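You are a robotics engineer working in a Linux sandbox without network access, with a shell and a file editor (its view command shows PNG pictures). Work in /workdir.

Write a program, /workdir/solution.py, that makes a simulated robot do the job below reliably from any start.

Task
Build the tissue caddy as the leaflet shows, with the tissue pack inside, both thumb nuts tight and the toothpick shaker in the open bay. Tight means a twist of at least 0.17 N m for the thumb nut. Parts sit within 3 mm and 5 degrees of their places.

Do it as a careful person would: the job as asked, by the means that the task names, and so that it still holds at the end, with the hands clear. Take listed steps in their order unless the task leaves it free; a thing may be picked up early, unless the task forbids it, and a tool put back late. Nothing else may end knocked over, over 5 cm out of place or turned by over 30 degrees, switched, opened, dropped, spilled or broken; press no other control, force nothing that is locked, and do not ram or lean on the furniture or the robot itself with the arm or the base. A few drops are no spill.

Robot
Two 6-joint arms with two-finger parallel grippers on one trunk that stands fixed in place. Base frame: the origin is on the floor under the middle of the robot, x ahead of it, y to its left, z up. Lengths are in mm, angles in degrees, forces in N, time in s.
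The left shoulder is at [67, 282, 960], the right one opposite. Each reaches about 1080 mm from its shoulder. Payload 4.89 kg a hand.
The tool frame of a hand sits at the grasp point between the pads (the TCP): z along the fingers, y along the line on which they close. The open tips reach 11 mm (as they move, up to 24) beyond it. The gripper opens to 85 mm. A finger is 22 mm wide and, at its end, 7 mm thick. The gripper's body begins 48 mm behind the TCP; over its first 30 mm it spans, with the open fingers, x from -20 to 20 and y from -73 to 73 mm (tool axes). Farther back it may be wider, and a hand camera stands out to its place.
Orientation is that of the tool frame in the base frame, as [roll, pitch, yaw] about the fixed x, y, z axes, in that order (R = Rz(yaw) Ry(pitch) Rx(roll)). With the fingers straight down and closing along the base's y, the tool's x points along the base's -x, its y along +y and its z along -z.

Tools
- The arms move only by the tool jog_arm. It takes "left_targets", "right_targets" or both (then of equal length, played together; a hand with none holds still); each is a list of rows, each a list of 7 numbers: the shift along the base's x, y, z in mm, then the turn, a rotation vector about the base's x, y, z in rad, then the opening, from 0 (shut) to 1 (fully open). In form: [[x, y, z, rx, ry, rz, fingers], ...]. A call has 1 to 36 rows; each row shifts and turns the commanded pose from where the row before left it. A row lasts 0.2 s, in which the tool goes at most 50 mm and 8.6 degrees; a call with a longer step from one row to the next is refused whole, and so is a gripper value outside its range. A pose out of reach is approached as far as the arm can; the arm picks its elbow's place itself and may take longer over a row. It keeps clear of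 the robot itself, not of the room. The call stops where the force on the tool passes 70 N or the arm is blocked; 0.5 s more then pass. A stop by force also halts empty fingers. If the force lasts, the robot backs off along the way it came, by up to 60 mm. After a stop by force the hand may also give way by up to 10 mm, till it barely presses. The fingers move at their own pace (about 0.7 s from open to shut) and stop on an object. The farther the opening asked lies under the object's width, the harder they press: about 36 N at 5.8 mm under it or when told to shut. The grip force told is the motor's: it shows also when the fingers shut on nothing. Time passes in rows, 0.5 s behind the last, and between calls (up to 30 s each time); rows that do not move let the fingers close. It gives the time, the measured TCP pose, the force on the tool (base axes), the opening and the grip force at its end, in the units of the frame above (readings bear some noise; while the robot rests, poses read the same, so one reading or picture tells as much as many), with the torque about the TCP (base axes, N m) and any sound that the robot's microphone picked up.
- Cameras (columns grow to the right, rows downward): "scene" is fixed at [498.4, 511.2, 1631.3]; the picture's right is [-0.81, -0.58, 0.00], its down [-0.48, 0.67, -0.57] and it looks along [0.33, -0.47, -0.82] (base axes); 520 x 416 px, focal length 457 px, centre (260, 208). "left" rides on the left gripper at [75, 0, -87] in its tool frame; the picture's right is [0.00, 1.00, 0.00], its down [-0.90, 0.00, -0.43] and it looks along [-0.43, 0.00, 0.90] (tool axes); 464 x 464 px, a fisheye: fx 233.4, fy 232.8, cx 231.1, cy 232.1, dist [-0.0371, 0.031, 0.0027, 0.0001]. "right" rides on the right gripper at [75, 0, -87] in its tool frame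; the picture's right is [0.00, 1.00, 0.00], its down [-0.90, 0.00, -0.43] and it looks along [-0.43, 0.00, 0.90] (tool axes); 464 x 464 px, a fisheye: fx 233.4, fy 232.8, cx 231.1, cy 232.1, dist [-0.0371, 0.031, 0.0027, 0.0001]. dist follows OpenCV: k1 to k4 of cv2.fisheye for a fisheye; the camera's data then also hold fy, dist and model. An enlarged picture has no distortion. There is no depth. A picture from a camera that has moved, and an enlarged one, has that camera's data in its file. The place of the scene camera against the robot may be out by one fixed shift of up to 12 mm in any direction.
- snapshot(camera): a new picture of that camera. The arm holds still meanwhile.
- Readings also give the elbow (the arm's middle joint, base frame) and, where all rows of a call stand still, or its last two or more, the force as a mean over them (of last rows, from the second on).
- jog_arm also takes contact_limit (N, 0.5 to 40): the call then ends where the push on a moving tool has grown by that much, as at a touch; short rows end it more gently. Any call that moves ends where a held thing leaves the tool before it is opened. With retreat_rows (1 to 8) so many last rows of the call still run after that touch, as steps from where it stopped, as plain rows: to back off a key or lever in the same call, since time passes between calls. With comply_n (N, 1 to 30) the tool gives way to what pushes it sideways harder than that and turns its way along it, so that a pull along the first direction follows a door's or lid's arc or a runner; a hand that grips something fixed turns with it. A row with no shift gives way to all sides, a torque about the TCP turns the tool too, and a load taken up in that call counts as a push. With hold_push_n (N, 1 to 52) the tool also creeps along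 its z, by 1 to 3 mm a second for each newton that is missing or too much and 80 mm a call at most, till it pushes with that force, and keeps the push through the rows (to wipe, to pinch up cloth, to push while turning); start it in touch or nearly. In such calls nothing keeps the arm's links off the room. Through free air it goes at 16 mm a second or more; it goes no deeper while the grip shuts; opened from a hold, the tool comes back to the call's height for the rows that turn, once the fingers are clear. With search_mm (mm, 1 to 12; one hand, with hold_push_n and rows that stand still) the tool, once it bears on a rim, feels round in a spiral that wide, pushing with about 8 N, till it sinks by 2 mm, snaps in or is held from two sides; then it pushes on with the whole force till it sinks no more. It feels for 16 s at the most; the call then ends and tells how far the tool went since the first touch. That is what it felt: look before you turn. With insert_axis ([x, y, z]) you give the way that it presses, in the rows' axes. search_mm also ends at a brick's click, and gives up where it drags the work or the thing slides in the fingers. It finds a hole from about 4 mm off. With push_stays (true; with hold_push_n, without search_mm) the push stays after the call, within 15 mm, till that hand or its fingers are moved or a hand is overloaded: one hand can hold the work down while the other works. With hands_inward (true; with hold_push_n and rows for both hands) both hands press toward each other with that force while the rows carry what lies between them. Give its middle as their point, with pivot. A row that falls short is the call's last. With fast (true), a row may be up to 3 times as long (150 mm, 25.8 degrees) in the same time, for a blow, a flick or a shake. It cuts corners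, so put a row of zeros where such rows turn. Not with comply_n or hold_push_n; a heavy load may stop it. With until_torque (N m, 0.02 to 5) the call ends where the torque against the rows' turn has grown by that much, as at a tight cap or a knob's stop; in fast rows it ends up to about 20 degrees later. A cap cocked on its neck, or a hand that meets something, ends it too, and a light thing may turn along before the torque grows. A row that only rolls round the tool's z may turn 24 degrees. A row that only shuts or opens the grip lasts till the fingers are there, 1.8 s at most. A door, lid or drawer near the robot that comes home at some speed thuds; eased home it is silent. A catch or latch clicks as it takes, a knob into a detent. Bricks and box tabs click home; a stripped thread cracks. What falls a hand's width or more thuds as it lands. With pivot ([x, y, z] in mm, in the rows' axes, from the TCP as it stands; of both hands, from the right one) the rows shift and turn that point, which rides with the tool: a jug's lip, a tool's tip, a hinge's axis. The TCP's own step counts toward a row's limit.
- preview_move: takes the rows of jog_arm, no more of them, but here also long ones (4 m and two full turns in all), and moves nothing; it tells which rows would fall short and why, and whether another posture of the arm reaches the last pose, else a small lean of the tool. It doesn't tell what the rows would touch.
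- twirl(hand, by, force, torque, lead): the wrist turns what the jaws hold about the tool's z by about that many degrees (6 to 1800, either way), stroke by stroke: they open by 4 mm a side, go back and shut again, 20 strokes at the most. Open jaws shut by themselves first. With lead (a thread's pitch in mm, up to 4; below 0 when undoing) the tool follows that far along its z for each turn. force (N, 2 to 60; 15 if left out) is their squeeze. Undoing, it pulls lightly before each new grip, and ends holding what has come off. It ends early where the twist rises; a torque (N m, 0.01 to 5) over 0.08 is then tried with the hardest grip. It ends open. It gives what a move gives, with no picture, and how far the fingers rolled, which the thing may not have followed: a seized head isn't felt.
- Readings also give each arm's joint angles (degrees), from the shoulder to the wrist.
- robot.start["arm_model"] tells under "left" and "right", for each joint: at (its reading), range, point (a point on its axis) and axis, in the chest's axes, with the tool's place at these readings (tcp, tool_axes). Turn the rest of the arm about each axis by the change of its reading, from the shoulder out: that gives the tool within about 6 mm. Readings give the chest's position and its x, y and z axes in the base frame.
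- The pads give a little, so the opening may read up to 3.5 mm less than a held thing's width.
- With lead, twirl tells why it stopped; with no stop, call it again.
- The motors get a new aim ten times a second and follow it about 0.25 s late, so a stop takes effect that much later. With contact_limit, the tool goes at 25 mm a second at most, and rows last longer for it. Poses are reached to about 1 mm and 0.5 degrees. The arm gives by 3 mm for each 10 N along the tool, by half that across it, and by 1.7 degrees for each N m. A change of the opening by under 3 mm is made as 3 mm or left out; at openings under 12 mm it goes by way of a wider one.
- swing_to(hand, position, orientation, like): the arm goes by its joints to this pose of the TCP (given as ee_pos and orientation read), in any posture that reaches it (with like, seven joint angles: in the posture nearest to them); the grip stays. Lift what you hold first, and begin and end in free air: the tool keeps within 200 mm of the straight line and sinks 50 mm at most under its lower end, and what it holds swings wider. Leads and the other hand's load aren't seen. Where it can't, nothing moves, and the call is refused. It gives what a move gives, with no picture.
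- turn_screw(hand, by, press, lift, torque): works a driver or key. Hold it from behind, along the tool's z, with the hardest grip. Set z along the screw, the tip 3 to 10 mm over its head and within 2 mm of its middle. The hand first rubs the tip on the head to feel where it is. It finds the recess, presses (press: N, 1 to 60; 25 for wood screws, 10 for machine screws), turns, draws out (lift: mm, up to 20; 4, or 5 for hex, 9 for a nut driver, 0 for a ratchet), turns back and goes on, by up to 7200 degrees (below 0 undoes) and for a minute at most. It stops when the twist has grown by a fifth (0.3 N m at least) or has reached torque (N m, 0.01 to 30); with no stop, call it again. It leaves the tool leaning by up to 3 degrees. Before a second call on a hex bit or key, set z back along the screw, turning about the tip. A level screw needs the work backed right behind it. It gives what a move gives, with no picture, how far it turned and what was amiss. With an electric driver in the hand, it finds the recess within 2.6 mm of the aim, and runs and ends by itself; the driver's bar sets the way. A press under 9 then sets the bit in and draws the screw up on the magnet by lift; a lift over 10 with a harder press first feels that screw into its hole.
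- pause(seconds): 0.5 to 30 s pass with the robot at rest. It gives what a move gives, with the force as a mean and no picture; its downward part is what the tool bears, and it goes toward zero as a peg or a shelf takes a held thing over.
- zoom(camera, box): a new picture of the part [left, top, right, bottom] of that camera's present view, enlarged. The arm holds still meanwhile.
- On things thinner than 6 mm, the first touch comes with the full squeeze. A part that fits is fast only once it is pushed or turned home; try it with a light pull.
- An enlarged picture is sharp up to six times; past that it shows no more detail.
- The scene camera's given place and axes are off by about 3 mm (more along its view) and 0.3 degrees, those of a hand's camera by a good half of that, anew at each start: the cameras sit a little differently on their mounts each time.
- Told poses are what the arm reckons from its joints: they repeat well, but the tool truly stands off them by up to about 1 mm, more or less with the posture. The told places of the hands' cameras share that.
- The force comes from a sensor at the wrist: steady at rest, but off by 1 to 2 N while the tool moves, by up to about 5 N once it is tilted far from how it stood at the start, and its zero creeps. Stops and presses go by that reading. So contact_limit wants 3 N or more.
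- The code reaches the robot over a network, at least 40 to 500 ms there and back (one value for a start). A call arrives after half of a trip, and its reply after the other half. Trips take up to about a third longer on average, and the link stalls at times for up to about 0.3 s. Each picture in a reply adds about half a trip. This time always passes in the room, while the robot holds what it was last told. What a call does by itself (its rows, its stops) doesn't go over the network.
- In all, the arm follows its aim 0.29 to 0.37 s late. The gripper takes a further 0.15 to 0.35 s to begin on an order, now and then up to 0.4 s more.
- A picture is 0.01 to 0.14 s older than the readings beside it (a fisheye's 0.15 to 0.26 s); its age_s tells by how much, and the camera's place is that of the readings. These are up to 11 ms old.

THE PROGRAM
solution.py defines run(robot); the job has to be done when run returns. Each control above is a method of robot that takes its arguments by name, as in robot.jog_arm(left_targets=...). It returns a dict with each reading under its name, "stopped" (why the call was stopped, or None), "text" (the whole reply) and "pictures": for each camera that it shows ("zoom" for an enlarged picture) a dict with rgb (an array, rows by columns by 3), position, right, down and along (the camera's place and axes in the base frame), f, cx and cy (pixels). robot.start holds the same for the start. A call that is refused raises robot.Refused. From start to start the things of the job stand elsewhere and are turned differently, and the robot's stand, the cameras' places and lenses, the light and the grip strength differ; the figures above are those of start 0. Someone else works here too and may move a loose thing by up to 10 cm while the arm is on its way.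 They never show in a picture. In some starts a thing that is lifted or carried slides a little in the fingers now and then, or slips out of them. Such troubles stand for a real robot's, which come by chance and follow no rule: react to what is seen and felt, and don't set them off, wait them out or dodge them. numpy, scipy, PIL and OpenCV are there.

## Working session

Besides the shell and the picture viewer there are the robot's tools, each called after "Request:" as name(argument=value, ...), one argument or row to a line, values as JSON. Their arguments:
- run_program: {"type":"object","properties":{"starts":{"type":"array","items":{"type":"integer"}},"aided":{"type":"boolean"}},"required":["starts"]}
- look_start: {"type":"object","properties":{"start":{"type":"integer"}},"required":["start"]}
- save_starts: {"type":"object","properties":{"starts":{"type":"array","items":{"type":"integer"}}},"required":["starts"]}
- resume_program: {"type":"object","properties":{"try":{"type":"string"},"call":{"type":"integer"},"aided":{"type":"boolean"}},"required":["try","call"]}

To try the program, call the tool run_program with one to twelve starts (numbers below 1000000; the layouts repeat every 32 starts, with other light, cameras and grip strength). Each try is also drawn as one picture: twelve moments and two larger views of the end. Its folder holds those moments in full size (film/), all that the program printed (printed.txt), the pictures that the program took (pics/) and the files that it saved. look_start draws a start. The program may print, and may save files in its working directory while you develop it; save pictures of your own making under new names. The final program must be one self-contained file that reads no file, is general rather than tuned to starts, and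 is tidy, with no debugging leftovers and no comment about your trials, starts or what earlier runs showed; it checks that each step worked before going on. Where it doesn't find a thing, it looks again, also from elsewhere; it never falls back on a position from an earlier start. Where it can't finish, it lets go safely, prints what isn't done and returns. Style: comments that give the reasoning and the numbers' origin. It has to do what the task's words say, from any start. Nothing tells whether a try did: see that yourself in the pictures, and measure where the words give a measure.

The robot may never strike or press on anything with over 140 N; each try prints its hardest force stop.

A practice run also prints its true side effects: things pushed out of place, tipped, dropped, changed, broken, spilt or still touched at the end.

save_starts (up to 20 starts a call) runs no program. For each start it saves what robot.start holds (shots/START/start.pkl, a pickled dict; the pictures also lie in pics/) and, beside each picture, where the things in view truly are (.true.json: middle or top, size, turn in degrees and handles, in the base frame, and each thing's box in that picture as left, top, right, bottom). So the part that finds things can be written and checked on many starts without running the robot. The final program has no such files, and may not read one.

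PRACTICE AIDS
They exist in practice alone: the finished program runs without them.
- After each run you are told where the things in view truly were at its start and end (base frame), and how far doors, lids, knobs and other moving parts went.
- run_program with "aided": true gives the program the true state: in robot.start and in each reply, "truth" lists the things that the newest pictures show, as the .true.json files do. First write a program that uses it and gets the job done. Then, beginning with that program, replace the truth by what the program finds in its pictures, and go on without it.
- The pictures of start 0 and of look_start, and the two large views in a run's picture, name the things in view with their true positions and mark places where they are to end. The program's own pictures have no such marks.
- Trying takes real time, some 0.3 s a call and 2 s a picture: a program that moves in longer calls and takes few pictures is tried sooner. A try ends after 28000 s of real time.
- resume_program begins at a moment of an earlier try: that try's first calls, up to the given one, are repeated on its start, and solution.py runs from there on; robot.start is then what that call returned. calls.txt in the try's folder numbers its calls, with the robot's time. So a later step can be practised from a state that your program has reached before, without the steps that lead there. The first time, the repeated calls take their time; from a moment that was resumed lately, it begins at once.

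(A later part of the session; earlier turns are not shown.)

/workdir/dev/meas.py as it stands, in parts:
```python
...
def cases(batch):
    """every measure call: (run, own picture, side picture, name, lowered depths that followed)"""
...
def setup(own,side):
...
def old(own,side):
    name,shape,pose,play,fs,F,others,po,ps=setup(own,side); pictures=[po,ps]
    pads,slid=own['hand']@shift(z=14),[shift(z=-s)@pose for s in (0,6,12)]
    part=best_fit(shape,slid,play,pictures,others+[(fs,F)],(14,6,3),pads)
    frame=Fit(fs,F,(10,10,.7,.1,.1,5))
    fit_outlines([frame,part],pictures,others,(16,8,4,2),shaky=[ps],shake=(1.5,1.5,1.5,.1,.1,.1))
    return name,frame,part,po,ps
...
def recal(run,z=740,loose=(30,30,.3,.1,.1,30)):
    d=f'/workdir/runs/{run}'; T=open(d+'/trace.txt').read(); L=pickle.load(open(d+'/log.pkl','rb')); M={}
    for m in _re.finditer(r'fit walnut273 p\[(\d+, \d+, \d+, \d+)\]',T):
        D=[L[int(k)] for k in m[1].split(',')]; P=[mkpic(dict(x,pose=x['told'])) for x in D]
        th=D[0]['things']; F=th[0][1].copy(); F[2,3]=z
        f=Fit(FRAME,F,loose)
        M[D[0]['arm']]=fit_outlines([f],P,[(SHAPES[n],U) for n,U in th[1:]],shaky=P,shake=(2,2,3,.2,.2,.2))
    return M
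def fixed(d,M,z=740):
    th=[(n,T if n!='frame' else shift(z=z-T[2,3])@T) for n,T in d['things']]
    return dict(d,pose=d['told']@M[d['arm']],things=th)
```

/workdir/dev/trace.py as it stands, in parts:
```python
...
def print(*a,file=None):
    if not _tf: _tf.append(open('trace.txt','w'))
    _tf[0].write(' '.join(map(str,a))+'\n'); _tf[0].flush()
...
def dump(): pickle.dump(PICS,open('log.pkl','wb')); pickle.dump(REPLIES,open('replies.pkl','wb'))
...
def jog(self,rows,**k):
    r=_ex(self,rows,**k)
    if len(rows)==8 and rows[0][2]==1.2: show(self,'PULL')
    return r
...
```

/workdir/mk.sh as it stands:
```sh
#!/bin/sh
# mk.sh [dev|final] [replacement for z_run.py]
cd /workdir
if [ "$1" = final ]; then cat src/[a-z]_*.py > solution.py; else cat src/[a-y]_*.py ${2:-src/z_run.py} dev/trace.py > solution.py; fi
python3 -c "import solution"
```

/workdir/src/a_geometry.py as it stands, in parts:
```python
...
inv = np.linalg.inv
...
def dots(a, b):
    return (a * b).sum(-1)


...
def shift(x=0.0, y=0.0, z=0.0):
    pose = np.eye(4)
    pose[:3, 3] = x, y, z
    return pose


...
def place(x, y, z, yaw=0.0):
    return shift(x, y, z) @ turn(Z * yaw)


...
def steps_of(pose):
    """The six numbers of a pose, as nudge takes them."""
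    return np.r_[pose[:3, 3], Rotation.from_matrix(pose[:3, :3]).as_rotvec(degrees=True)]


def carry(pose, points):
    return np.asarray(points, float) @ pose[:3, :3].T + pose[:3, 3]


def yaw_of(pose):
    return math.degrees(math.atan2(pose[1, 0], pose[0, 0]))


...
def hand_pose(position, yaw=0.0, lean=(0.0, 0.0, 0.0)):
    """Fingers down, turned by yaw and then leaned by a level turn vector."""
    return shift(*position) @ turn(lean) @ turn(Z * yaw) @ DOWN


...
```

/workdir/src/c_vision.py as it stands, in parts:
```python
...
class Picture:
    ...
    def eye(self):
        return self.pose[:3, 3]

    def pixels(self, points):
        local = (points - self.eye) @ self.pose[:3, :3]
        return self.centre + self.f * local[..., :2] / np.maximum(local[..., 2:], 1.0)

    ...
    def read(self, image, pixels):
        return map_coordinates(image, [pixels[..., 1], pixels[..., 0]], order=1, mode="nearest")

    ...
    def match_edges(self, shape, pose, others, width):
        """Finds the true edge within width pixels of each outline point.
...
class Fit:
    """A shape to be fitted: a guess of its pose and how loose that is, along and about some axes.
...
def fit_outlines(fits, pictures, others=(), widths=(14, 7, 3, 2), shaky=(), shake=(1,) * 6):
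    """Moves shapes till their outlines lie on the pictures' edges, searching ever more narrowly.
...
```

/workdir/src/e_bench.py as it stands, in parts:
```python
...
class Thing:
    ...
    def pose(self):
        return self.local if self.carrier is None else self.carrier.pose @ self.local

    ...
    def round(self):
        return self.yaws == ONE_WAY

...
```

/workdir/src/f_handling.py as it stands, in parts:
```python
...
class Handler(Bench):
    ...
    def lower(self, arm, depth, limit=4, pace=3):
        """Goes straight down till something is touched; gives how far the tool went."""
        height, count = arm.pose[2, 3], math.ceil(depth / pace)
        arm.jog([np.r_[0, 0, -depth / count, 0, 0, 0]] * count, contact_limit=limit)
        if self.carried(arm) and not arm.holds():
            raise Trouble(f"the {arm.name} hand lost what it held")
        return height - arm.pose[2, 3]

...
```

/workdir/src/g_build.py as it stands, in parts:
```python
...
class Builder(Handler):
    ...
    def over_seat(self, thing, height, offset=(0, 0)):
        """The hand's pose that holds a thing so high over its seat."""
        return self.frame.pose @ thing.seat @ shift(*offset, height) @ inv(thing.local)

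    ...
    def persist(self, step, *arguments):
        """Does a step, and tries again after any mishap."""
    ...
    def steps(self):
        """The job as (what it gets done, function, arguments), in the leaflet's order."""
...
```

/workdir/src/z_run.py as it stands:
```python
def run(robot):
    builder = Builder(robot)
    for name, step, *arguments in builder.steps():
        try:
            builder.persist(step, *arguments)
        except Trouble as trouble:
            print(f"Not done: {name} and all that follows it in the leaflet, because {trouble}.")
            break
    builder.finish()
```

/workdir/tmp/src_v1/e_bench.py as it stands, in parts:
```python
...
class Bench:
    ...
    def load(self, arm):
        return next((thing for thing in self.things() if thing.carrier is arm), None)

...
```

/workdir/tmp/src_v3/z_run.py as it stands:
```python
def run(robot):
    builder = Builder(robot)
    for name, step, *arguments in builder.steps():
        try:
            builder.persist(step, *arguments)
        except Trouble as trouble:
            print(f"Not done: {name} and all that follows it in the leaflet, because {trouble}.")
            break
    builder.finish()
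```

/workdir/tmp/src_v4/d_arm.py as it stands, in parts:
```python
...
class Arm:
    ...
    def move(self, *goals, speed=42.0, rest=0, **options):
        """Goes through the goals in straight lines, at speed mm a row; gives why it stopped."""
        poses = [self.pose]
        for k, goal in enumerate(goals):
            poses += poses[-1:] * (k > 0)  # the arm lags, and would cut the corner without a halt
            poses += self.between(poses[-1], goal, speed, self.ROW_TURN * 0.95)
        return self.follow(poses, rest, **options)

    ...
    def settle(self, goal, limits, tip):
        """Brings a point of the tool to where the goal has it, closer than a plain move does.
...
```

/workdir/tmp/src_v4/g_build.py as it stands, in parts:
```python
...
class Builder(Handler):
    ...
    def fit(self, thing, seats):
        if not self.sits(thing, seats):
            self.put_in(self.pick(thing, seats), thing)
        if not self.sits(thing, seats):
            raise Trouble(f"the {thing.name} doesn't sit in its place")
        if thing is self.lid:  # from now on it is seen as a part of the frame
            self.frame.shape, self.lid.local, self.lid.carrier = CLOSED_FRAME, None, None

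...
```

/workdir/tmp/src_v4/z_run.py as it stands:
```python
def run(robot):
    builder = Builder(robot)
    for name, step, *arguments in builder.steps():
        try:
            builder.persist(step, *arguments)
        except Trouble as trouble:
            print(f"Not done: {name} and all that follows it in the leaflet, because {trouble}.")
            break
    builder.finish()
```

```bash
cd /workdir && cat > tmp/t.py <<'EOF'
exec(open('/workdir/dev/meas.py').read())
MM={}; rows=[]; first=1
for run,k,own,side,low in cases('025'):
    if 'panel' not in setup(own,side)[0]: continue
    if run not in MM: MM[run]=recal(run)
    own,side=fixed(own,MM[run]),fixed(side,MM[run])
    name,frame,part,po,ps=old(own,side)
    c=carry(part.pose,part.shape.middle)
    tr=own['truth']; tp=min([t for t in tr if 'panel' in t['name']],key=lambda t:np.linalg.norm(t['centre']-c)); tf=[t for t in tr if 'frame' in t['name']]
    if first: print(tp,tf); first=0
    if not tf: continue
    tf=tf[0]
    e=(np.array(tp['centre'])-c)-(np.array(tf['centre'])-carry(frame.pose,(0,0,47.5)))
    ax=own['hand'][:3,:3]; s=np.sign((ps.eye-c)@ax[:,1])
    rows.append((run,k,name,low,e@ax,s,np.sign(part.pose[:3,0]@ax[:,0]),carry(inv(own['hand']),ps.eye)))
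pickle.dump(rows,open('tmp/rows.pkl','wb'))
for nm in ('cross','long','short'):
    E=np.array([r[4] for r in rows if nm in r[2]]); print(nm,len(E),E.mean(0),E.std(0))
for r in rows:
    if 'cross' in r[2] and '65' not in r[0]: print(*r)
EOF
python3 tmp/t.py
```

```text
{'name': 'cross panel', 'centre': [755.0, 154.0, 887.0], 'size': [71.0, 5.0, 62.0], 'yaw': 17.0, 'tilt': 0, 'foot_top_z': [856.0, 918.0]} [{'name': 'caddy frame', 'centre': [784.0, 54.0, 787.0], 'size': [238.0, 108.0, 95.0], 'yaw': -73.0, 'tilt': 0, 'foot_top_z': [740.0, 835.0]}]
cross 43 [-0.15 -0.11  0.2 ] [0.52 0.53 0.54]
long 20 [ 0.06 -0.05  0.12] [0.48 0.69 0.91]
short 21 [-0.    0.01 -0.03] [0.52 0.56 0.55]
025_start64 19 cross panel [8] [-0.42 -0.73  0.17] -1.0 -1.0 [ 115.11 -250.26  -93.47]
025_start64 25 cross panel [8] [-0.25 -0.84  0.47] -1.0 -1.0 [ 112.63 -249.68  -96.89]
025_start64 31 cross panel [8] [ 0.05 -0.31  0.41] -1.0 -1.0 [ 114.76 -249.92  -93.  ]
025_start66 21 cross panel [8] [0.5  0.01 0.02] -1.0 -1.0 [ -62.66 -270.52  -95.95]
025_start66 27 cross panel [8] [-0.12  0.36  0.39] -1.0 -1.0 [ -62.51 -269.36  -96.16]
025_start66 33 cross panel [8] [ 0.01 -0.48  0.63] -1.0 -1.0 [ -63.66 -270.12  -94.69]
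025_start67 26 cross panel [8] [ 0.5  -0.3   0.25] -1.0 -1.0 [ -95.91 -254.52  -93.79]
025_start67 32 cross panel [12] [0.46 0.   0.59] -1.0 -1.0 [  82.22 -259.33  -92.8 ]
025_start67 36 cross panel [7] [-0.23  0.29 -0.12] -1.0 -1.0 [  81.38 -258.86  -97.65]
025_start67 42 cross panel [8] [-0.39  1.11  0.39] -1.0 -1.0 [  81.43 -260.1   -93.67]
025_start68 26 cross panel [8] [-1.44 -1.32  0.35] -1.0 -1.0 [  63.89 -262.97  -95.59]
025_start68 32 cross panel [8] [-0.82 -1.04 -0.34] -1.0 -1.0 [  63.32 -265.39  -94.21]
025_start68 38 cross panel [7] [-0.07  0.3  -0.89] -1.0 -1.0 [  62.51 -265.74  -95.37]
025_start69 19 cross panel [9] [-1.3   0.26  1.46] -1.0 -1.0 [  86.84 -262.91  -97.68]
025_start69 25 cross panel [15] [-0.56  0.75  0.44] -1.0 -1.0 [  86.34 -260.51  -96.3 ]
025_start69 29 cross panel [9] [-0.64  0.3   1.4 ] -1.0 -1.0 [  82.81 -260.12  -95.83]
025_start69 35 cross panel [8] [-0.54  0.14  0.43] -1.0 -1.0 [ -89.45 -256.97  -95.32]
025_start70 25 cross panel [7] [-0.44 -0.01 -0.52] -1.0 -1.0 [ 100.32 -255.6   -94.23]
025_start70 31 cross panel [68, 8] [-0.6  -0.02  0.51] -1.0 -1.0 [ 100.54 -256.57  -93.87]
025_start70 37 cross panel [69, 68, 67, 68, 9] [0.06 0.88 0.28] -1.0 -1.0 [  99.32 -256.61  -94.18]
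025_start71 26 cross panel [7] [-0.78 -0.32  0.23] -1.0 -1.0 [ 101.13 -249.77  -91.97]
025_start71 32 cross panel [68, 68, 68, 69, 7] [-0.3  -0.15 -0.42] -1.0 -1.0 [ 103.43 -251.23  -91.05]
025_start71 38 cross panel [7] [-0.11 -0.4   0.36] -1.0 -1.0 [ 104.49 -251.02  -88.46]
025_start72 38 cross panel [8] [0.31 0.11 0.22] -1.0 -1.0 [ -91.65 -253.69  -90.3 ]
025_start72 44 cross panel [8] [-0.75  0.08  0.86] -1.0 -1.0 [  82.36 -258.44  -91.75]
025_start72 50 cross panel [68, 66, 64, 62, 59] [-0.37  0.78  0.19] -1.0 -1.0 [  80.61 -257.84  -91.72]
025_start72 54 cross panel [] [-0.06  0.64  0.97] -1.0 -1.0 [  83.19 -257.1   -91.41]
025_start72 58 cross panel [] [ 0.17  0.33 -0.04] -1.0 -1.0 [ -64.8  -252.86 -105.22]
025_start73 19 cross panel [7] [0.37 0.01 0.13] -1.0 -1.0 [-105.92 -254.04  -96.12]
025_start73 25 cross panel [8] [ 0.82 -0.19  0.13] -1.0 -1.0 [-105.67 -252.84  -95.3 ]
025_start73 31 cross panel [8] [ 0.06 -0.71  0.26] -1.0 -1.0 [-107.72 -252.1   -96.45]
025_start74 19 cross panel [69, 68, 67, 69, 8] [-0.2   0.01  0.54] -1.0 -1.0 [  90.96 -263.38  -94.2 ]
025_start74 25 cross panel [69, 69, 69, 69, 8] [-0.63  0.05  0.94] -1.0 -1.0 [  93.81 -260.07  -91.92]
025_start74 31 cross panel [8] [-0.82 -0.67  0.57] -1.0 -1.0 [  88.94 -260.72  -93.66]
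025_start75 19 cross panel [8] [-0.25 -0.87  0.32] -1.0 -1.0 [ 110.57 -248.34  -94.81]
025_start75 25 cross panel [7] [-0.17 -1.    0.51] -1.0 -1.0 [ 108.86 -247.14  -97.44]
025_start75 31 cross panel [8] [-0.11  0.27  0.27] -1.0 -1.0 [ 110.43 -248.04  -95.3 ]
```

```bash
cd /workdir && cat > dev/z_scan.py <<'EOF'
_feel=Builder.feel_in
def feel_in(self,arm,thing,height):
    if 'panel' not in thing.name: return _feel(self,arm,thing,height)
    log=[]
    def hit(o):
        g=self.over_seat(thing,62+5,o); QUIET[0]=1
        arm.move(g,speed=15,rest=2); arm.settle(g,np.array(thing.limits)*[.4,.7,1,1,1,1],thing.local[:3,3])
        d=self.lower(arm,10,limit=3,pace=.8); at=(inv(self.frame.pose@thing.seat)@thing.pose)[:3,3]; QUIET[0]=0
        log.append((round(at[0],2),round(at[1],2),round(at[2],1),d>8.5)); return d>8.5
    c=next((o for o in ((0,0),(-1,0),(1,0),(0,.7),(0,-.7),(-1,.7),(-1,-.7)) if hit(o)),None)
    if c is not None:
        c=np.array(c,float); W=[]
        for ax,step in ((0,.5),(1,.3)):
            w=[]
            for s in (-1,1):
                for k in range(1,8):
                    o=c.copy(); o[ax]+=s*k*step
                    if not hit(o): break
                w.append(o[ax]-s*step/2)
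            c[ax]=np.mean(w); W.append(w)
        print('WINDOW',thing.name,np.array(W).ravel(),'centre',c,'xdir',np.sign(thing.pose[:3,0]@arm.pose[:3,0]),'ydir',np.sign(thing.pose[:3,1]@arm.pose[:3,1]))
        thing.local=thing.local@shift(-c[0],-c[1])
    print('SCAN',[(float(a),float(b),float(z),int(h)) for a,b,z,h in log])
    return _feel(self,arm,thing,height)
Builder.feel_in=feel_in
def run(robot):
    builder = Builder(robot)
    for name, step, *arguments in builder.steps():
        if 'pack' in name: break
        builder.persist(step, *arguments)
EOF
./mk.sh dev dev/z_scan.py
```

```text
(no output)
```

Request:
run_program(
  starts=[70,71,74,73],
  aided=true,
)

```text
start 70: the program ran to its end; ended at 1052 s after 476 calls; force stops 0; side effects: none; picture: runs/026_start70/film.png
truly, at the start (base frame, mm): caddy frame middle [880.0, -64.0, 787.0], turned -91.0 degrees; cross panel middle [907.0, 143.0, 779.0], turned -2.0 degrees; cross panel middle [911.0, 239.0, 779.0], turned -2.0 degrees; cross panel middle [913.0, 303.0, 779.0], turned -2.0 degrees; long panel middle [914.0, 335.0, 779.0], turned -2.0 degrees; long panel middle [910.0, 207.0, 779.0], turned -2.0 degrees; short panel middle [909.0, 175.0, 779.0], turned -2.0 degrees; short panel middle [912.0, 271.0, 779.0], turned -2.0 degrees; tissue pack middle [736.0, -49.0, 765.0], turned 58.0 degrees; slotted lid middle [881.0, -355.0, 756.0], turned -120.0 degrees; toothpick shaker middle [653.0, -205.0, 783.0], turned 18.0 degrees; thumb nut middle [671.0, 125.0, 747.0], turned -155.0 degrees; thumb nut middle [983.0, -195.0, 747.0], turned 70.0 degrees; black tray middle [215.0, 830.0, 755.0], turned 0.0 degrees; lid rest middle [881.0, -355.0, 746.0],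 turned -120.0 degrees
truly, at the end (base frame, mm): caddy frame middle [770.0, -13.0, 787.0], turned -113.0 degrees; cross panel middle [728.0, -109.0, 787.0], turned -23.0 degrees; cross panel middle [812.0, 83.0, 787.0], turned -23.0 degrees; cross panel middle [753.0, -55.0, 787.0], turned -23.0 degrees; long panel middle [914.0, 335.0, 779.0], turned -2.0 degrees; long panel middle [910.0, 207.0, 779.0], turned -2.0 degrees; short panel middle [909.0, 175.0, 779.0], turned -2.0 degrees; short panel middle [912.0, 271.0, 779.0], turned -2.0 degrees; tissue pack middle [716.0, 259.0, 765.0], turned 60.0 degrees; slotted lid middle [881.0, -355.0, 756.0], turned -120.0 degrees; toothpick shaker middle [653.0, -205.0, 783.0], turned 18.0 degrees; thumb nut middle [671.0, 125.0, 747.0], turned -155.0 degrees; thumb nut middle [983.0, -195.0, 747.0], turned 70.0 degrees; lid rest middle [881.0, -355.0, 746.0], turned -120.0 degrees; panel stand middle [911.0, 239.0, 753.0], turned -92.0 degrees; leaflet middle [1153.0, -24.0, 873.0], turned -96.0 degrees

start 71: the program ran to its end; ended at 1700 s after 880 calls; force stops 0; side effects: tc cross2 is still touched; picture: runs/026_start71/film.png
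truly, at the start (base frame, mm): caddy frame middle [895.0, -79.0, 787.0], turned 104.0 degrees; cross panel middle [768.0, 145.0, 779.0], turned 0.0 degrees; cross panel middle [767.0, 241.0, 779.0], turned 0.0 degrees; cross panel middle [767.0, 305.0, 779.0], turned 0.0 degrees; long panel middle [767.0, 337.0, 779.0], turned 0.0 degrees; long panel middle [768.0, 209.0, 779.0], turned 0.0 degrees; short panel middle [768.0, 177.0, 779.0], turned 0.0 degrees; short panel middle [767.0, 273.0, 779.0], turned 0.0 degrees; tissue pack middle [762.0, -304.0, 765.0], turned 74.0 degrees; slotted lid middle [913.0, -355.0, 756.0], turned -107.0 degrees; toothpick shaker middle [723.0, -81.0, 783.0], turned 10.0 degrees; thumb nut middle [872.0, 132.0, 747.0], turned 151.0 degrees; thumb nut middle [667.0, -47.0, 747.0], turned -78.0 degrees; panel stand middle [767.0, 241.0, 753.0], turned -90.0 degrees; lid rest middle [913.0, -355.0, 746.0], turned -107.0 degrees
truly, at the end (base frame, mm): caddy frame middle [747.0, -21.0, 787.0], turned 90.0 degrees; cross panel middle [768.0, 145.0, 779.0], turned 0.0 degrees; cross panel middle [747.0, -126.0, 787.0], turned 1.0 degrees; cross panel middle [750.0, 21.0, 849.0], turned -1.0 degrees; long panel middle [767.0, 337.0, 779.0], turned 0.0 degrees; long panel middle [768.0, 209.0, 779.0], turned 0.0 degrees; short panel middle [768.0, 177.0, 779.0], turned 0.0 degrees; short panel middle [767.0, 273.0, 779.0], turned 0.0 degrees; tissue pack middle [762.0, -304.0, 765.0], turned 74.0 degrees; slotted lid middle [913.0, -355.0, 756.0], turned -107.0 degrees; toothpick shaker middle [677.0, -218.0, 783.0], turned 10.0 degrees; thumb nut middle [872.0, 132.0, 747.0], turned 151.0 degrees; thumb nut middle [667.0, -47.0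, 747.0], turned -78.0 degrees; panel stand middle [767.0, 241.0, 753.0], turned -90.0 degrees; leaflet middle [1129.0, 7.0, 873.0], turned -87.0 degrees; lid rest middle [913.0, -355.0, 746.0], turned -107.0 degrees

start 74: the program ran to its end; ended at 1095 s after 545 calls; force stops 0; side effects: none; picture: runs/026_start74/film.png
truly, at the start (base frame, mm): caddy frame middle [915.0, -84.0, 787.0], turned 93.0 degrees; cross panel middle [889.0, 128.0, 779.0], turned -13.0 degrees; cross panel middle [911.0, 221.0, 779.0], turned -13.0 degrees; cross panel middle [925.0, 284.0, 779.0], turned -13.0 degrees; long panel middle [932.0, 315.0, 779.0], turned -13.0 degrees; long panel middle [904.0, 190.0, 779.0], turned -13.0 degrees; short panel middle [896.0, 159.0, 779.0], turned -13.0 degrees; short panel middle [918.0, 253.0, 779.0], turned -13.0 degrees; tissue pack middle [660.0, -306.0, 765.0], turned -74.0 degrees; slotted lid middle [920.0, -365.0, 756.0], turned -83.0 degrees; toothpick shaker middle [764.0, -126.0, 783.0], turned -97.0 degrees; thumb nut middle [664.0, 222.0, 747.0], turned 1.0 degrees; thumb nut middle [641.0, -156.0, 747.0], turned -104.0 degrees; black tray middle [215.0, 830.0, 755.0], turned 0.0 degrees; lid rest middle [920.0, -365.0, 746.0], turned -83.0 degrees
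truly, at the end (base frame, mm): caddy frame middle [759.0, 64.0, 787.0], turned 121.0 degrees; cross panel middle [705.0, 154.0, 787.0], turned 31.0 degrees; cross panel middle [813.0, -26.0, 787.0], turned 31.0 degrees; cross panel middle [736.0, 103.0, 787.0], turned 31.0 degrees; long panel middle [932.0, 315.0, 779.0], turned -13.0 degrees; long panel middle [904.0, 190.0, 779.0], turned -13.0 degrees; short panel middle [896.0, 159.0, 779.0], turned -13.0 degrees; short panel middle [918.0, 252.0, 779.0], turned -13.0 degrees; tissue pack middle [660.0, -306.0, 765.0], turned -74.0 degrees; slotted lid middle [920.0, -365.0, 756.0], turned -83.0 degrees; toothpick shaker middle [764.0, -126.0, 783.0], turned -97.0 degrees; thumb nut middle [664.0, 222.0, 747.0], turned 1.0 degrees; thumb nut middle [641.0, -156.0, 747.0], turned -104.0 degrees; panel stand middle [911.0, 221.0, 753.0], turned -103.0 degrees

start 73: the program ran to its end; ended at 1852 s after 974 calls; force stops 0; side effects: tc cross1 is still touched; picture: runs/026_start73/film.png
truly, at the start (base frame, mm): caddy frame middle [874.0, -11.0, 787.0], turned 107.0 degrees; cross panel middle [908.0, 174.0, 779.0], turned 30.0 degrees; cross panel middle [860.0, 257.0, 779.0], turned 30.0 degrees; cross panel middle [828.0, 312.0, 779.0], turned 30.0 degrees; long panel middle [812.0, 340.0, 779.0], turned 30.0 degrees; long panel middle [876.0, 229.0, 779.0], turned 30.0 degrees; short panel middle [892.0, 202.0, 779.0], turned 30.0 degrees; short panel middle [844.0, 285.0, 779.0], turned 30.0 degrees; tissue pack middle [780.0, -272.0, 765.0], turned -38.0 degrees; slotted lid middle [929.0, -296.0, 756.0], turned -85.0 degrees; toothpick shaker middle [649.0, 101.0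, 783.0], turned -107.0 degrees; thumb nut middle [619.0, 32.0, 747.0], turned 92.0 degrees; thumb nut middle [720.0, 84.0, 747.0], turned -68.0 degrees; panel stand middle [860.0, 257.0, 753.0], turned -60.0 degrees; lid rest middle [929.0, -296.0, 746.0], turned -85.0 degrees
truly, at the end (base frame, mm): caddy frame middle [766.0, -24.0, 787.0], turned 68.0 degrees; cross panel middle [725.0, -121.0, 787.0], turned -22.0 degrees; cross panel middle [785.0, 17.0, 848.0], turned -23.0 degrees; cross panel middle [828.0, 312.0, 779.0], turned 30.0 degrees; long panel middle [812.0, 340.0, 779.0], turned 30.0 degrees; long panel middle [876.0, 229.0, 779.0], turned 30.0 degrees; short panel middle [892.0, 202.0, 779.0], turned 30.0 degrees; short panel middle [844.0, 285.0, 779.0], turned 30.0 degrees; tissue pack middle [780.0, -272.0, 765.0], turned -38.0 degrees; slotted lid middle [929.0, -296.0, 756.0], turned -85.0 degrees; toothpick shaker middle [649.0, 101.0, 783.0], turned -107.0 degrees; thumb nut middle [619.0, 32.0, 747.0], turned 92.0 degrees; thumb nut middle [720.0, 84.0, 747.0], turned -68.0 degrees; panel stand middle [860.0, 257.0, 753.0], turned -60.0 degrees; leaflet middle [1146.0, -3.0, 873.0], turned -88.0 degrees; lid rest middle [929.0, -296.0, 746.0], turned -85.0 degrees
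```

```bash
cd /workdir && for s in 70 71 73 74; do echo == $s; grep "WINDOW\|trying again\|Error" runs/026_start$s/trace.txt | cut -c1-200; done; grep -h SCAN runs/026_start7[04]/trace.txt | cut -c1-700 | head -6
```

```text
== 70
WINDOW cross panel [-0.25  0.25 -0.15  0.15] centre [0. 0.] xdir -1.0 ydir 1.0
trying again: the cross panel doesn't go home
WINDOW cross panel [-0.25  0.25 -0.15  0.15] centre [0. 0.] xdir -1.0 ydir 1.0
WINDOW cross panel [-1.25  0.75 -1.35  0.45] centre [-0.25 -0.45] xdir -1.0 ydir 1.0
WINDOW cross panel [-1.75  0.75 -1.05  1.35] centre [-0.5   0.15] xdir -1.0 ydir 1.0
== 71
WINDOW cross panel [-2.75  0.25 -1.35  0.75] centre [-1.25 -0.3 ] xdir -1.0 ydir 1.0
trying again: the cross panel doesn't go home
WINDOW cross panel [-0.25  0.25 -0.15  0.15] centre [0. 0.] xdir -1.0 ydir 1.0
trying again: the cross panel doesn't go home
WINDOW cross panel [-0.25  0.25 -0.15  0.15] centre [0. 0.] xdir -1.0 ydir 1.0
trying again: the cross panel doesn't go home
trying again: the cross panel doesn't go home
trying again: the cross panel doesn't go home
WINDOW cross panel [-0.25  0.25 -0.15  0.15] centre [0. 0.] xdir -1.0 ydir 1.0
trying again: the cross panel doesn't go home
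trying again: the cross panel doesn't go home
== 73
WINDOW cross panel [-2.25  1.25 -1.05  0.15] centre [-0.5  -0.45] xdir -1.0 ydir 1.0
trying again: the cross panel doesn't go home
WINDOW cross panel [-0.75  2.75 -1.95  0.75] centre [ 1.  -0.6] xdir -1.0 ydir 1.0
trying again: the cross panel doesn't go home
trying again: the cross panel doesn't go home
trying again: the cross panel doesn't go home
WINDOW cross panel [-1.25 -0.75 -0.15  0.15] centre [-1.  0.] xdir -1.0 ydir 1.0
trying again: the cross panel doesn't go home
WINDOW cross panel [-0.25  0.25 -0.15  0.15] centre [0. 0.] xdir -1.0 ydir 1.0
trying again: the cross panel doesn't go home
trying again: the seat of the cross panel is out of reach
trying again: the cross panel doesn't go home
== 74
WINDOW cross panel [-1.25  2.75 -1.05  0.45] centre [ 0.75 -0.3 ] xdir -1.0 ydir 1.0
WINDOW cross panel [-1.75 -0.75 -0.15  0.15] centre [-1.25  0.  ] xdir -1.0 ydir 1.0
trying again: the cross panel doesn't go home
WINDOW cross panel [-0.25  0.25 -0.15  0.15] centre [0. 0.] xdir -1.0 ydir 1.0
trying again: the cross panel doesn't go home
WINDOW cross panel [-1.25 -0.75  0.55  0.85] centre [-1.   0.7] xdir -1.0 ydir 1.0
WINDOW cross panel [-2.25  0.75 -0.45  1.95] centre [-0.75  0.75] xdir -1.0 ydir 1.0
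SCAN [(-0.33, -0.1, 56.2, 1), (-0.47, 0.28, 61.9, 0), (0.61, -0.27, 61.6, 0), (-0.52, 0.08, 61.9, 0), (0.1, 0.23, 61.7, 0)]
SCAN [(-0.11, -0.25, 56.4, 1), (-0.89, 0.17, 61.3, 0), (0.66, -0.13, 61.7, 0), (0.57, -0.37, 61.6, 0), (0.24, 0.39, 61.6, 0)]
SCAN [(0.05, 0.25, 56.2, 1), (-0.59, -0.03, 56.5, 1), (-1.16, 0.27, 56.2, 1), (-1.21, -0.13, 60.8, 0), (0.67, 0.08, 56.6, 1), (0.69, 0.52, 61.0, 0), (-0.55, -0.12, 56.9, 1), (-0.33, -0.14, 56.8, 1), (-0.12, -0.37, 56.8, 1), (-0.4, -0.71, 56.2, 1), (0.39, -0.92, 60.9, 0), (0.05, 0.25, 57.3, 1), (0.1, 0.38, 60.9, 0)]
SCAN [(0.25, -0.04, 56.6, 1), (-0.57, -0.33, 56.5, 1), (-0.57, 0.09, 56.6, 1), (-0.95, -0.19, 56.3, 1), (-2.53, -0.09, 61.7, 0), (0.37, -0.25, 56.5, 1), (0.79, -0.15, 61.2, 0), (-0.24, -0.16, 56.7, 1), (-0.35, -0.43, 56.4, 1), (-0.44, -0.47, 56.8, 1), (-0.13, -0.6, 60.5, 0), (-0.18, -0.07, 57.0, 1), (-0.1, 0.01, 57.3, 1), (-0.56, 0.57, 56.5, 1), (-0.3, 0.47, 56.7, 1), (-0.22, 1.04, 61.0, 0)]
SCAN [(-0.15, -0.17, 57.2, 1), (-1.0, 0.16, 56.4, 1), (-1.09, -0.01, 55.9, 1), (-1.99, 0.01, 61.6, 0), (0.43, -0.2, 56.4, 1), (1.17, -0.35, 56.9, 1), (1.93, 0.26, 56.0, 1), (1.95, -0.09, 56.6, 1), (2.06, 0.25, 57.4, 1), (2.4, -0.25, 61.0, 0), (0.67, -0.53, 56.8, 1), (0.67, -0.53, 56.9, 1), (0.63, -0.8, 56.0, 1), (0.85, -1.03, 61.3, 0), (0.65, -0.36, 56.9, 1), (0.56, 0.21, 60.3, 0)]
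SCAN [(0.0, 0.05, 61.6, 0), (-1.16, 0.21, 56.5, 1), (-1.69, 0.27, 56.7, 1), (-1.89, 0.54, 61.7, 0), (-0.3, 0.13, 62.3, 0), (-1.42, -0.52, 63.2, 0), (-1.08, 0.55, 62.3, 0)]
```

```bash
cd /workdir && cat > dev/resid.py <<'EOF'
exec(open('/workdir/dev/meas.py').read())
import collections
def load_cases(batch,only='panel'):
    MM={}; out=[]
    for run,k,own,side,low in cases(batch):
        if only not in setup(own,side)[0]: continue
        if run not in MM: MM[run]=recal(run)
        out.append((run,k,fixed(own,MM[run]),fixed(side,MM[run]),low))
    return out
def resid(p,fit,others):
    pts,pix,nor,_=p.match_edges(fit.shape,fit.pose,others,3); W=carry(fit.pose,pts)
    return pts,dots(pix-p.pixels(W),nor)*((W-p.eye)@p.pose[:3,2])/p.f,dots(pix-p.pixels(W),nor)
def fclass(q):
    x,y,z=q
    if z>17.5: return 'post top' if z>76.5 else 'post side'
    if abs(x)>116 and abs(y)>51: return 'corner'
    return ('base bottom' if z<9 else 'base top')+(' end' if abs(x)>116.5 else ' long')
def terr(own,frame,part):
    c=carry(part.pose,part.shape.middle); tr=own['truth']
    tp=min([t for t in tr if 'panel' in t['name']],key=lambda t:np.linalg.norm(t['centre']-c)); tf=[t for t in tr if 'frame' in t['name']]
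    return ((np.array(tp['centre'])-c)-(np.array(tf[0]['centre'])-carry(frame.pose,(0,0,47.5))))@own['hand'][:3,:3] if tf else np.zeros(3)
EOF
cat > tmp/t.py <<'EOF'
exec(open('/workdir/dev/resid.py').read())
C=load_cases('025'); pickle.dump(C,open('tmp/cases.pkl','wb'))
S=collections.defaultdict(list)
for run,k,own,side,low in C:
    name,frame,part,po,ps=old(own,side); others=setup(own,side)[6]
    for tag,p in (('own',po),('side',ps)):
        pts,mm,px=resid(p,frame,others+[(part.shape,part.pose)]); cl=np.array([fclass(q) for q in pts])
        for c in set(cl):
            if (cl==c).sum()>3: S[tag,c].append((np.median(mm[cl==c]),np.median(px[cl==c]),(cl==c).sum()))
        pts,mm,px=resid(p,part,others+[(frame.shape,frame.pose)]); eye=carry(inv(part.pose),p.eye); L=part.shape.corners[:,0].max()
        cl=np.array(['P top' if q[2]>60.3 else 'P bottom' if q[2]<1.2 else 'P near end' if q[0]*eye[0]>0 else 'P far end' for q in pts])
        for c in set(cl):
            if (cl==c).sum()>3: S[tag,c].append((np.median(mm[cl==c]),np.median(px[cl==c]),(cl==c).sum()))
for k in sorted(S): a=np.array(S[k]); print(k,len(a),'mm %.2f±%.2f  px %.2f±%.2f  n %.0f'%(a[:,0].mean(),a[:,0].std(),a[:,1].mean(),a[:,1].std(),a[:,2].mean()))
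EOF
python3 tmp/t.py
```

```text
('own', np.str_('P bottom')) 10 mm 0.21±0.22  px 0.49±0.56  n 23
('own', np.str_('P far end')) 2 mm -0.25±0.02  px -0.42±0.03  n 6
('own', np.str_('P near end')) 84 mm 0.03±0.07  px 0.09±0.21  n 41
('own', np.str_('P top')) 84 mm 0.03±0.05  px 0.11±0.17  n 29
('own', np.str_('base bottom end')) 7 mm 0.01±0.09  px 0.02±0.16  n 25
('own', np.str_('base bottom long')) 43 mm -0.19±0.09  px -0.33±0.20  n 53
('own', np.str_('base top end')) 53 mm -0.04±0.21  px -0.05±0.32  n 21
('own', np.str_('base top long')) 84 mm -0.08±0.08  px -0.11±0.11  n 51
('own', np.str_('corner')) 7 mm -0.05±0.06  px -0.10±0.12  n 6
('own', np.str_('post side')) 84 mm -0.15±0.19  px -0.22±0.25  n 25
('own', np.str_('post top')) 78 mm 0.09±0.12  px 0.17±0.24  n 14
('side', np.str_('P bottom')) 77 mm -0.07±0.10  px -0.13±0.20  n 27
('side', np.str_('P far end')) 77 mm -0.06±0.16  px -0.09±0.29  n 19
('side', np.str_('P near end')) 72 mm -0.10±0.23  px -0.17±0.37  n 19
('side', np.str_('P top')) 81 mm -0.12±0.20  px -0.22±0.40  n 19
('side', np.str_('base bottom end')) 42 mm -0.05±0.30  px -0.08±0.48  n 22
('side', np.str_('base bottom long')) 84 mm -0.02±0.27  px -0.02±0.41  n 50
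('side', np.str_('base top end')) 39 mm -0.10±0.20  px -0.15±0.33  n 14
('side', np.str_('base top long')) 71 mm -0.02±0.47  px -0.04±0.67  n 21
('side', np.str_('corner')) 39 mm 0.03±0.22  px 0.02±0.29  n 6
('side', np.str_('post side')) 84 mm -0.10±0.11  px -0.14±0.16  n 50
('side', np.str_('post top')) 84 mm 0.10±0.32  px 0.16±0.47  n 18
```

```bash
cd /workdir && cat > tmp/t.py <<'EOF'
exec(open('/workdir/dev/resid.py').read())
C=[c for c in pickle.load(open('tmp/cases.pkl','rb')) if '65' not in c[0]]
def variant(own,side,frame0,part0,floose,shake,use):
    name,shape,pose,play,fs,F,others,po,ps=setup(own,side)
    pads=own['hand']@shift(z=14)
    frame=Fit(fs,F,floose); part=Fit(shape,part0.pose,play,pads)
    if use=='both':
        fit_outlines([frame],[po,ps],others+[(shape,part.pose)],(16,8),shaky=[ps],shake=shake); ps.pose=side['pose']; frame=Fit(fs,shift(z=740-frame.pose[2,3])@place(*frame.pose[:3,3],yaw_of(frame.pose)),floose)
        fit_outlines([frame,part],[po,ps],others,(8,4,2),shaky=[ps],shake=shake)
    else:
        part=Fit(shape,part0.pose,(10,.3,.05,.02,.02,.1),pads); frame=Fit(fs,frame0.pose,floose)
        fit_outlines([frame,part],[po],others,(4,2))
    return frame,part
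V={'z fixed':((10,10,.05,.1,.1,5),(1.5,1.5,1.5,.1,.1,.1),'both'),'rot .4':((10,10,.7,.1,.1,5),(3,3,3,.4,.4,.4),'both'),
   'all loose':((10,10,2,.3,.3,5),(3,3,3,.4,.4,.4),'both'),'own':((10,10,.7,.1,.1,5),None,'own')}
R=[]
for run,k,own,side,low in C:
    name,frame,part,po,ps=old(own,side); e=terr(own,frame,part); sx=carry(inv(own['hand']),ps.eye)[0]; row=[]
    for v in V.values():
        f2,p2=variant(own,side,frame,part,*v)
        d=((rel(f2,p2)-rel(frame,part))[:3,3])@(inv(frame.pose)@own['hand'])[:3,:3]; row.append((*d,f2.pose[2,3],f2.share))
    R.append((run,k,name,low,sx,e,np.array(row)))
    if len(low)!=1 or low[0]>20: print(run,k,name,low,int(sx),e[:2],'|',R[-1][-1][:,0],R[-1][-1][:,1])
for sel,nm in ((lambda r:r[4]>0,'+x'),(lambda r:r[4]<0,'-x')):
  for kind in ('cross','long','short'):
    Q=[r for r in R if sel(r) and kind in r[2]]; E=np.array([r[5][0] for r in Q]); D=np.array([r[6] for r in Q])
    print(nm,kind,len(Q),'err %.2f±%.2f'%(E.mean(),E.std()),'after',(E[:,None]-D[:,:,0]).mean(0),(E[:,None]-D[:,:,0]).std(0),'z',D[:,:,3].mean(0),'share',D[:,:,4].mean(0))
EOF
python3 tmp/t.py
```

```text
025_start70 31 cross panel [68, 8] 100 [-0.6  -0.02] | [-0.02  0.04  0.11  0.13] [-0.09  0.03 -0.11  0.04]
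025_start70 37 cross panel [69, 68, 67, 68, 9] 99 [0.06 0.88] | [0.01 0.11 0.16 0.21] [ 0.06  0.02 -0.19  0.  ]
025_start70 61 short panel [68, 70, 8] -137 [ 0.92 -0.12] | [0.52 0.68 0.66 1.01] [0.01 0.   0.11 0.05]
025_start71 32 cross panel [68, 68, 68, 69, 7] 103 [-0.3  -0.15] | [ 0.08  0.06 -0.05  0.1 ] [ 0.05 -0.14 -0.08 -0.25]
025_start72 50 cross panel [68, 66, 64, 62, 59] 80 [-0.37  0.78] | [0.08 0.07 0.02 0.12] [ 0.07 -0.06 -0.18 -0.03]
025_start72 54 cross panel [] 83 [-0.06  0.64] | [0.04 0.05 0.02 0.11] [ 0.09 -0.01 -0.18  0.03]
025_start72 58 cross panel [] -64 [0.17 0.33] | [-0.2   0.03  0.23  1.2 ] [-0.19 -0.05  0.23  0.38]
025_start74 19 cross panel [69, 68, 67, 69, 8] 90 [-0.2   0.01] | [ 0.1   0.02 -0.3   0.02] [0.04 0.07 0.26 0.14]
025_start74 25 cross panel [69, 69, 69, 69, 8] 93 [-0.63  0.05] | [ 0.04  0.14 -0.1   0.14] [ 0.16  0.02 -0.02 -0.14]
+x cross 27 err -0.41±0.40 after [-0.45 -0.51 -0.4  -1.05] [0.41 0.39 0.37 1.06] z [739.98 738.95 738.61 738.6 ] share [0.9  0.92 0.92 0.94]
+x long 6 err 0.32±0.47 after [0.31 0.32 0.38 0.35] [0.47 0.49 0.53 0.43] z [740.   739.86 739.79 739.74] share [0.89 0.88 0.88 0.94]
+x short 4 err 0.50±0.23 after [0.49 0.36 0.36 0.39] [0.22 0.21 0.24 0.14] z [740.   739.76 739.74 739.7 ] share [0.88 0.88 0.89 0.85]
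-x cross 10 err 0.21±0.36 after [ 0.17  0.21  0.29 -0.09] [0.37 0.4  0.46 1.07] z [739.98 739.13 738.74 738.86] share [0.91 0.92 0.94 0.95]
-x long 14 err -0.06±0.44 after [-0.05 -0.03 -0.03 -0.02] [0.44 0.44 0.44 0.41] z [740.   739.87 739.8  739.82] share [0.87 0.87 0.87 0.9 ]
-x short 17 err -0.12±0.50 after [-0.11 -0.17 -0.19 -0.24] [0.4  0.43 0.5  0.51] z [740.   739.83 739.81 739.85] share [0.85 0.85 0.86 0.89]
```

```bash
cd /workdir && for r in 74 71 70; do grep -A32 "in hand" runs/025_start$r/trace.txt | grep "in hand\|settled\|lower" | awk '/in hand/{n++} n<=3' | cut -c1-150 | sed 's/ T \[.*//' ; echo; done | head -90
```

```text
   in hand [ 0.12 -0.81 61.49  0.04 -0.16  0.34] frame (762.13,53.23,738.50) yaw 101.60 tilt 0.00
   [59 134s] settled [ 0.27  0.06  0.39  0.14 -0.16  0.14]
  [60 137s] lower left 94.0 -> 25.1 left [783.9, -48.5, 877.5] [-179.8, 0.0, -168.2] F [0.1, 0.2, -0.6]
   [64 143s] settled [-0.02 -0.1  -0.21 -0.06 -0.06  0.04]
  [65 146s] lower left 94.0 -> 26.0 left [783.7, -48.6, 877.2] [-180.0, -0.1, -168.2] F [0.2, -1.0, -0.4]
   [71 156s] settled [-0.01 -0.03 -0.61 -0.06 -0.06  0.04]
  [72 159s] lower left 94.0 -> 26.7 left [783.6, -49.1, 876.9] [179.9, -0.1, -168.2] F [0.8, 0.4, -0.8]
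   [76 165s] settled [ 0.13 -0.17  0.09 -0.06 -0.06  0.04]
  [77 168s] lower left 94.0 -> 25.1 left [784.1, -49.1, 877.8] [179.9, -0.2, -168.1] F [0.1, 0.0, 0.8]
   [81 174s] settled [ 0.45  0.07 -0.11 -0.06 -0.06  0.04]
  [82 182s] lower left 94.0 -> 86.1 left [782.8, -49.1, 817.0] [179.9, 0.0, -168.1] F [0.4, 0.6, 1.0]
   in hand [-0.18 -0.91 61.68 -0.03 -0.36  0.4 ] frame (762.37,53.23,738.50) yaw 101.49 tilt 0.00
   [101 214s] settled [ 0.11 -0.01  0.17  0.17 -0.16 -0.21]
  [102 217s] lower left 94.0 -> 25.4 left [753.8, 98.1, 877.6] [-179.8, -0.2, -167.9] F [0.6, 1.0, -1.1]
   [109 228s] settled [-0.2   0.16 -0.23  0.17 -0.26 -0.21]
  [110 231s] lower left 94.0 -> 25.2 left [753.4, 99.0, 878.2] [-179.8, -0.1, -167.9] F [-0.1, -0.3, -0.3]
   [119 246s] settled [-0.37 -0.01  0.18 -0.13 -0.16  0.19]
  [120 248s] lower left 94.0 -> 25.4 left [753.3, 97.4, 877.6] [179.8, -0.2, -168.4] F [-0.1, 0.4, -1.4]
   [128 262s] settled [0.32 0.01 0.28 0.07 0.04 0.19]
  [129 264s] lower left 94.0 -> 25.0 left [755.5, 98.9, 877.9] [-179.9, -0.4, -168.3] F [-0.2, 0.0, 0.7]
   [130 266s] settled [ 0.27  0.06 -0.02  0.07  0.04  0.19]
  [131 273s] lower left 94.0 -> 85.7 left [752.0, 97.7, 817.5] [-179.9, -0.4, -168.3] F [0.4, 0.5, 0.3]
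   in hand [ 0.74 -0.44 61.48 -0.04 -0.09  0.12] frame (762.72,52.82,738.50) yaw 101.40 tilt 0.00
   [151 308s] settled [-0.05 -0.17 -0.33 -0.04  0.01  0.02]
  [152 315s] lower left 94.0 -> 86.3 left [743.0, 156.6, 817.0] [180.0, 0.0, -168.5] F [0.5, 0.2, 0.9]

   in hand [-1.05  0.93 61.61 -0.01 -0.18  0.03] frame (767.00,-28.53,738.50) yaw 79.26 tilt 0.00
   [81 173s] settled [ 0.13 -0.17 -0.48  0.09  0.12  0.09]
  [82 180s] lower left 94.0 -> 86.8 left [746.4, -132.3, 816.8] [-179.9, -0.3, 169.2] F [-0.1, 0.3, 0.4]
   in hand [ 1.68  0.63 60.75  0.02  0.23  0.11] frame (765.80,-28.76,738.50) yaw 79.20 tilt 0.00
   [101 211s] settled [ 0.12 -0.13  0.15 -0.08  0.23 -0.08]
  [102 214s] lower left 94.0 -> 26.2 left [775.4, 14.0, 875.9] [179.9, 0.1, 169.4] F [-0.1, 0.5, 0.3]
   [106 220s] settled [-0.32 -0.04  0.25 -0.08  0.23 -0.08]
  [107 223s] lower left 94.0 -> 25.6 left [776.3, 14.6, 876.4] [179.9, 0.0, 169.4] F [-0.2, 0.3, 1.0]
   [110 227s] settled [ 0.11  0.04 -0.04  0.02  0.13  0.12]
  [111 230s] lower left 94.0 -> 26.3 left [775.9, 14.1, 876.0] [-180.0, 0.1, 169.3] F [0.2, 0.5, -0.2]
   [112 232s] settled [ 0.12 -0.09 -0.04  0.02  0.13  0.12]
  [113 235s] lower left 94.0 -> 25.4 left [777.1, 13.9, 876.9] [-180.0, 0.2, 169.2] F [0.0, 0.4, 0.8]
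   [118 242s] settled [ 0.16 -0.12 -0.24  0.02  0.13  0.12]
  [119 249s] lower left 94.0 -> 86.8 left [774.1, 14.8, 815.7] [-180.0, 0.2, 169.2] F [0.1, 0.0, 0.6]
   in hand [-0.82  0.93 61.29 -0.   -0.16  0.24] frame (765.96,-28.80,738.50) yaw 79.17 tilt 0.00
   [141 283s] settled [-0.39 -0.17 -0.41  0.1  -0.06 -0.2 ]
  [142 290s] lower left 94.0 -> 86.7 left [785.6, 73.6, 816.5] [-179.9, -0.1, 169.6] F [-0.7, 0.3, 0.7]

   in hand [-0.33 -0.54 62.   -0.03  0.57  0.17] frame (772.22,-15.05,738.50) yaw -114.42 tilt 0.00
   [78 188s] settled [-0.31 -0.01 -0.01 -0.13 -0.23  0.15]
  [79 196s] lower left 94.0 -> 86.6 left [815.9, 81.6, 816.9] [179.9, 0.8, 155.6] F [-0.2, 0.0, 0.4]
   in hand [-0.17 -0.62 62.03 -0.07 -0.23  0.23] frame (772.14,-14.92,738.50) yaw -114.50 tilt 0.00
   [101 238s] settled [-0.39 -0.03  0.33  0.13 -0.03  0.13]
  [102 241s] lower left 94.0 -> 25.5 left [754.6, -55.6, 877.7] [-179.8, -0.2, 155.6] F [-0.2, -0.2, -1.0]
   [104 244s] settled [ 0.21  0.    0.43  0.13 -0.03  0.13]
  [105 252s] lower left 94.0 -> 85.9 left [754.0, -54.4, 817.2] [-179.8, -0.2, 155.6] F [0.2, -0.4, 0.7]
   in hand [-0.85 -0.61 60.83 -0.05 -0.08  0.26] frame (772.85,-14.33,738.50) yaw -114.32 tilt 0.00
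   [125 290s] settled [-0.24 -0.11  0.73  0.05  0.12 -0.06]
  [126 293s] lower left 94.0 -> 25.3 left [729.4, -109.5, 876.3] [-179.9, -0.2, 156.0] F [-0.7, -0.2, -1.1]
   [130 300s] settled [-0.3   0.16  0.23  0.05  0.02 -0.06]
  [131 304s] lower left 94.0 -> 25.7 left [729.4, -108.7, 876.4] [-179.8, -0.1, 156.0] F [-1.1, -1.0, -0.3]
   [137 315s] settled [-0.23  0.13 -0.57  0.15  0.12 -0.06]
  [138 318s] lower left 94.0 -> 26.8 left [729.2, -109.4, 876.1] [-179.8, -0.2, 156.0] F [-0.9, 0.5, 0.4]
   [139 320s] settled [ 0.21 -0.12  0.13  0.15  0.12 -0.06]
  [140 323s] lower left 94.0 -> 26.1 left [730.2, -109.7, 876.1] [-179.8, -0.2, 156.0] F [0.2, 0.1, -0.8]
   [145 332s] settled [ 0.27 -0.09  0.83  0.15  0.12 -0.26]
  [146 340s] lower left 94.0 -> 85.2 left [727.6, -108.6, 816.3] [-179.8, -0.2, 156.2] F [0.0, -0.6, -0.7]
```

```bash
cd /workdir && cat > dev/z_drift.py <<'EOF'
def run(robot):
    b=Builder(robot); arm=b.arms[0]; rng=np.random.default_rng(1); arm.opening=5
    arm.move(hand_pose((780,30,930),-10),rest=2); tip=np.array([0,0,61.]); out=[]
    for k in range(36):
        goal=hand_pose(np.array((780,30,905))+rng.uniform(-8,8,3),-10+rng.uniform(-5,5),(*rng.uniform(-.3,.3,2),0))
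        mode=k%3
        arm.move(shift(z=14)@goal,speed=15,rest=1); arm.move(goal,speed=15,rest=2); arm.settle(goal,np.array((0.45, 0.18, 1, 0.22, 0.3, .28)),tip)
        def err(): 
            g=shift(z=arm.pose[2,3]-goal[2,3])@goal; return steps_of(shift(*-tip)@inv(g)@arm.pose@shift(*tip))
        e0=err()
        if mode==0: arm.jog([np.r_[0,0,-1.2,0,0,0]]*21,contact_limit=4)
        elif mode==1: arm.jog([np.r_[0,0,-3.125,0,0,0]]*8,contact_limit=4)
        else: arm.jog([np.r_[0,0,-2.5,0,0,0]]*10)
        e1=err(); print('DRIFT',mode,e0,e1-e0); out.append((mode,e0,e1))
    pickle.dump(out,open('drift.pkl','wb'))
EOF
./mk.sh dev dev/z_drift.py
```

```text
(no output)
```

Request:
run_program(
  starts=[74],
)

```text
start 74: the program ran to its end; ended at 381 s after 193 calls; force stops 0; side effects: none; picture: runs/027_start74/film.png
truly, at the start (base frame, mm): caddy frame middle [915.0, -84.0, 787.0], turned 93.0 degrees; cross panel middle [889.0, 128.0, 779.0], turned -13.0 degrees; cross panel middle [911.0, 221.0, 779.0], turned -13.0 degrees; cross panel middle [925.0, 284.0, 779.0], turned -13.0 degrees; long panel middle [932.0, 315.0, 779.0], turned -13.0 degrees; long panel middle [904.0, 190.0, 779.0], turned -13.0 degrees; short panel middle [896.0, 159.0, 779.0], turned -13.0 degrees; short panel middle [918.0, 253.0, 779.0], turned -13.0 degrees; tissue pack middle [660.0, -306.0, 765.0], turned -74.0 degrees; slotted lid middle [920.0, -365.0, 756.0], turned -83.0 degrees; toothpick shaker middle [764.0, -126.0, 783.0], turned -97.0 degrees; thumb nut middle [664.0, 222.0, 747.0], turned 1.0 degrees; thumb nut middle [641.0, -156.0, 747.0], turned -104.0 degrees; black tray middle [215.0, 830.0, 755.0], turned 0.0 degrees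; lid rest middle [920.0, -365.0, 746.0], turned -83.0 degrees
truly, at the end (base frame, mm): caddy frame middle [915.0, -84.0, 787.0], turned 93.0 degrees; cross panel middle [889.0, 128.0, 779.0], turned -13.0 degrees; cross panel middle [911.0, 221.0, 779.0], turned -13.0 degrees; cross panel middle [925.0, 284.0, 779.0], turned -13.0 degrees; long panel middle [932.0, 315.0, 779.0], turned -13.0 degrees; long panel middle [904.0, 190.0, 779.0], turned -13.0 degrees; short panel middle [896.0, 159.0, 779.0], turned -13.0 degrees; short panel middle [918.0, 253.0, 779.0], turned -13.0 degrees; tissue pack middle [660.0, -306.0, 765.0], turned -74.0 degrees; slotted lid middle [920.0, -365.0, 756.0], turned -83.0 degrees; toothpick shaker middle [764.0, -126.0, 783.0], turned -97.0 degrees; thumb nut middle [664.0, 222.0, 747.0], turned 1.0 degrees; thumb nut middle [641.0, -156.0, 747.0], turned -104.0 degrees; panel stand middle [911.0, 221.0, 753.0], turned -103.0 degrees; leaflet middle [1142.0, 2.0, 873.0], turned -99.0 degrees; lid rest middle [920.0, -365.0, 746.0], turned -83.0 degrees
```

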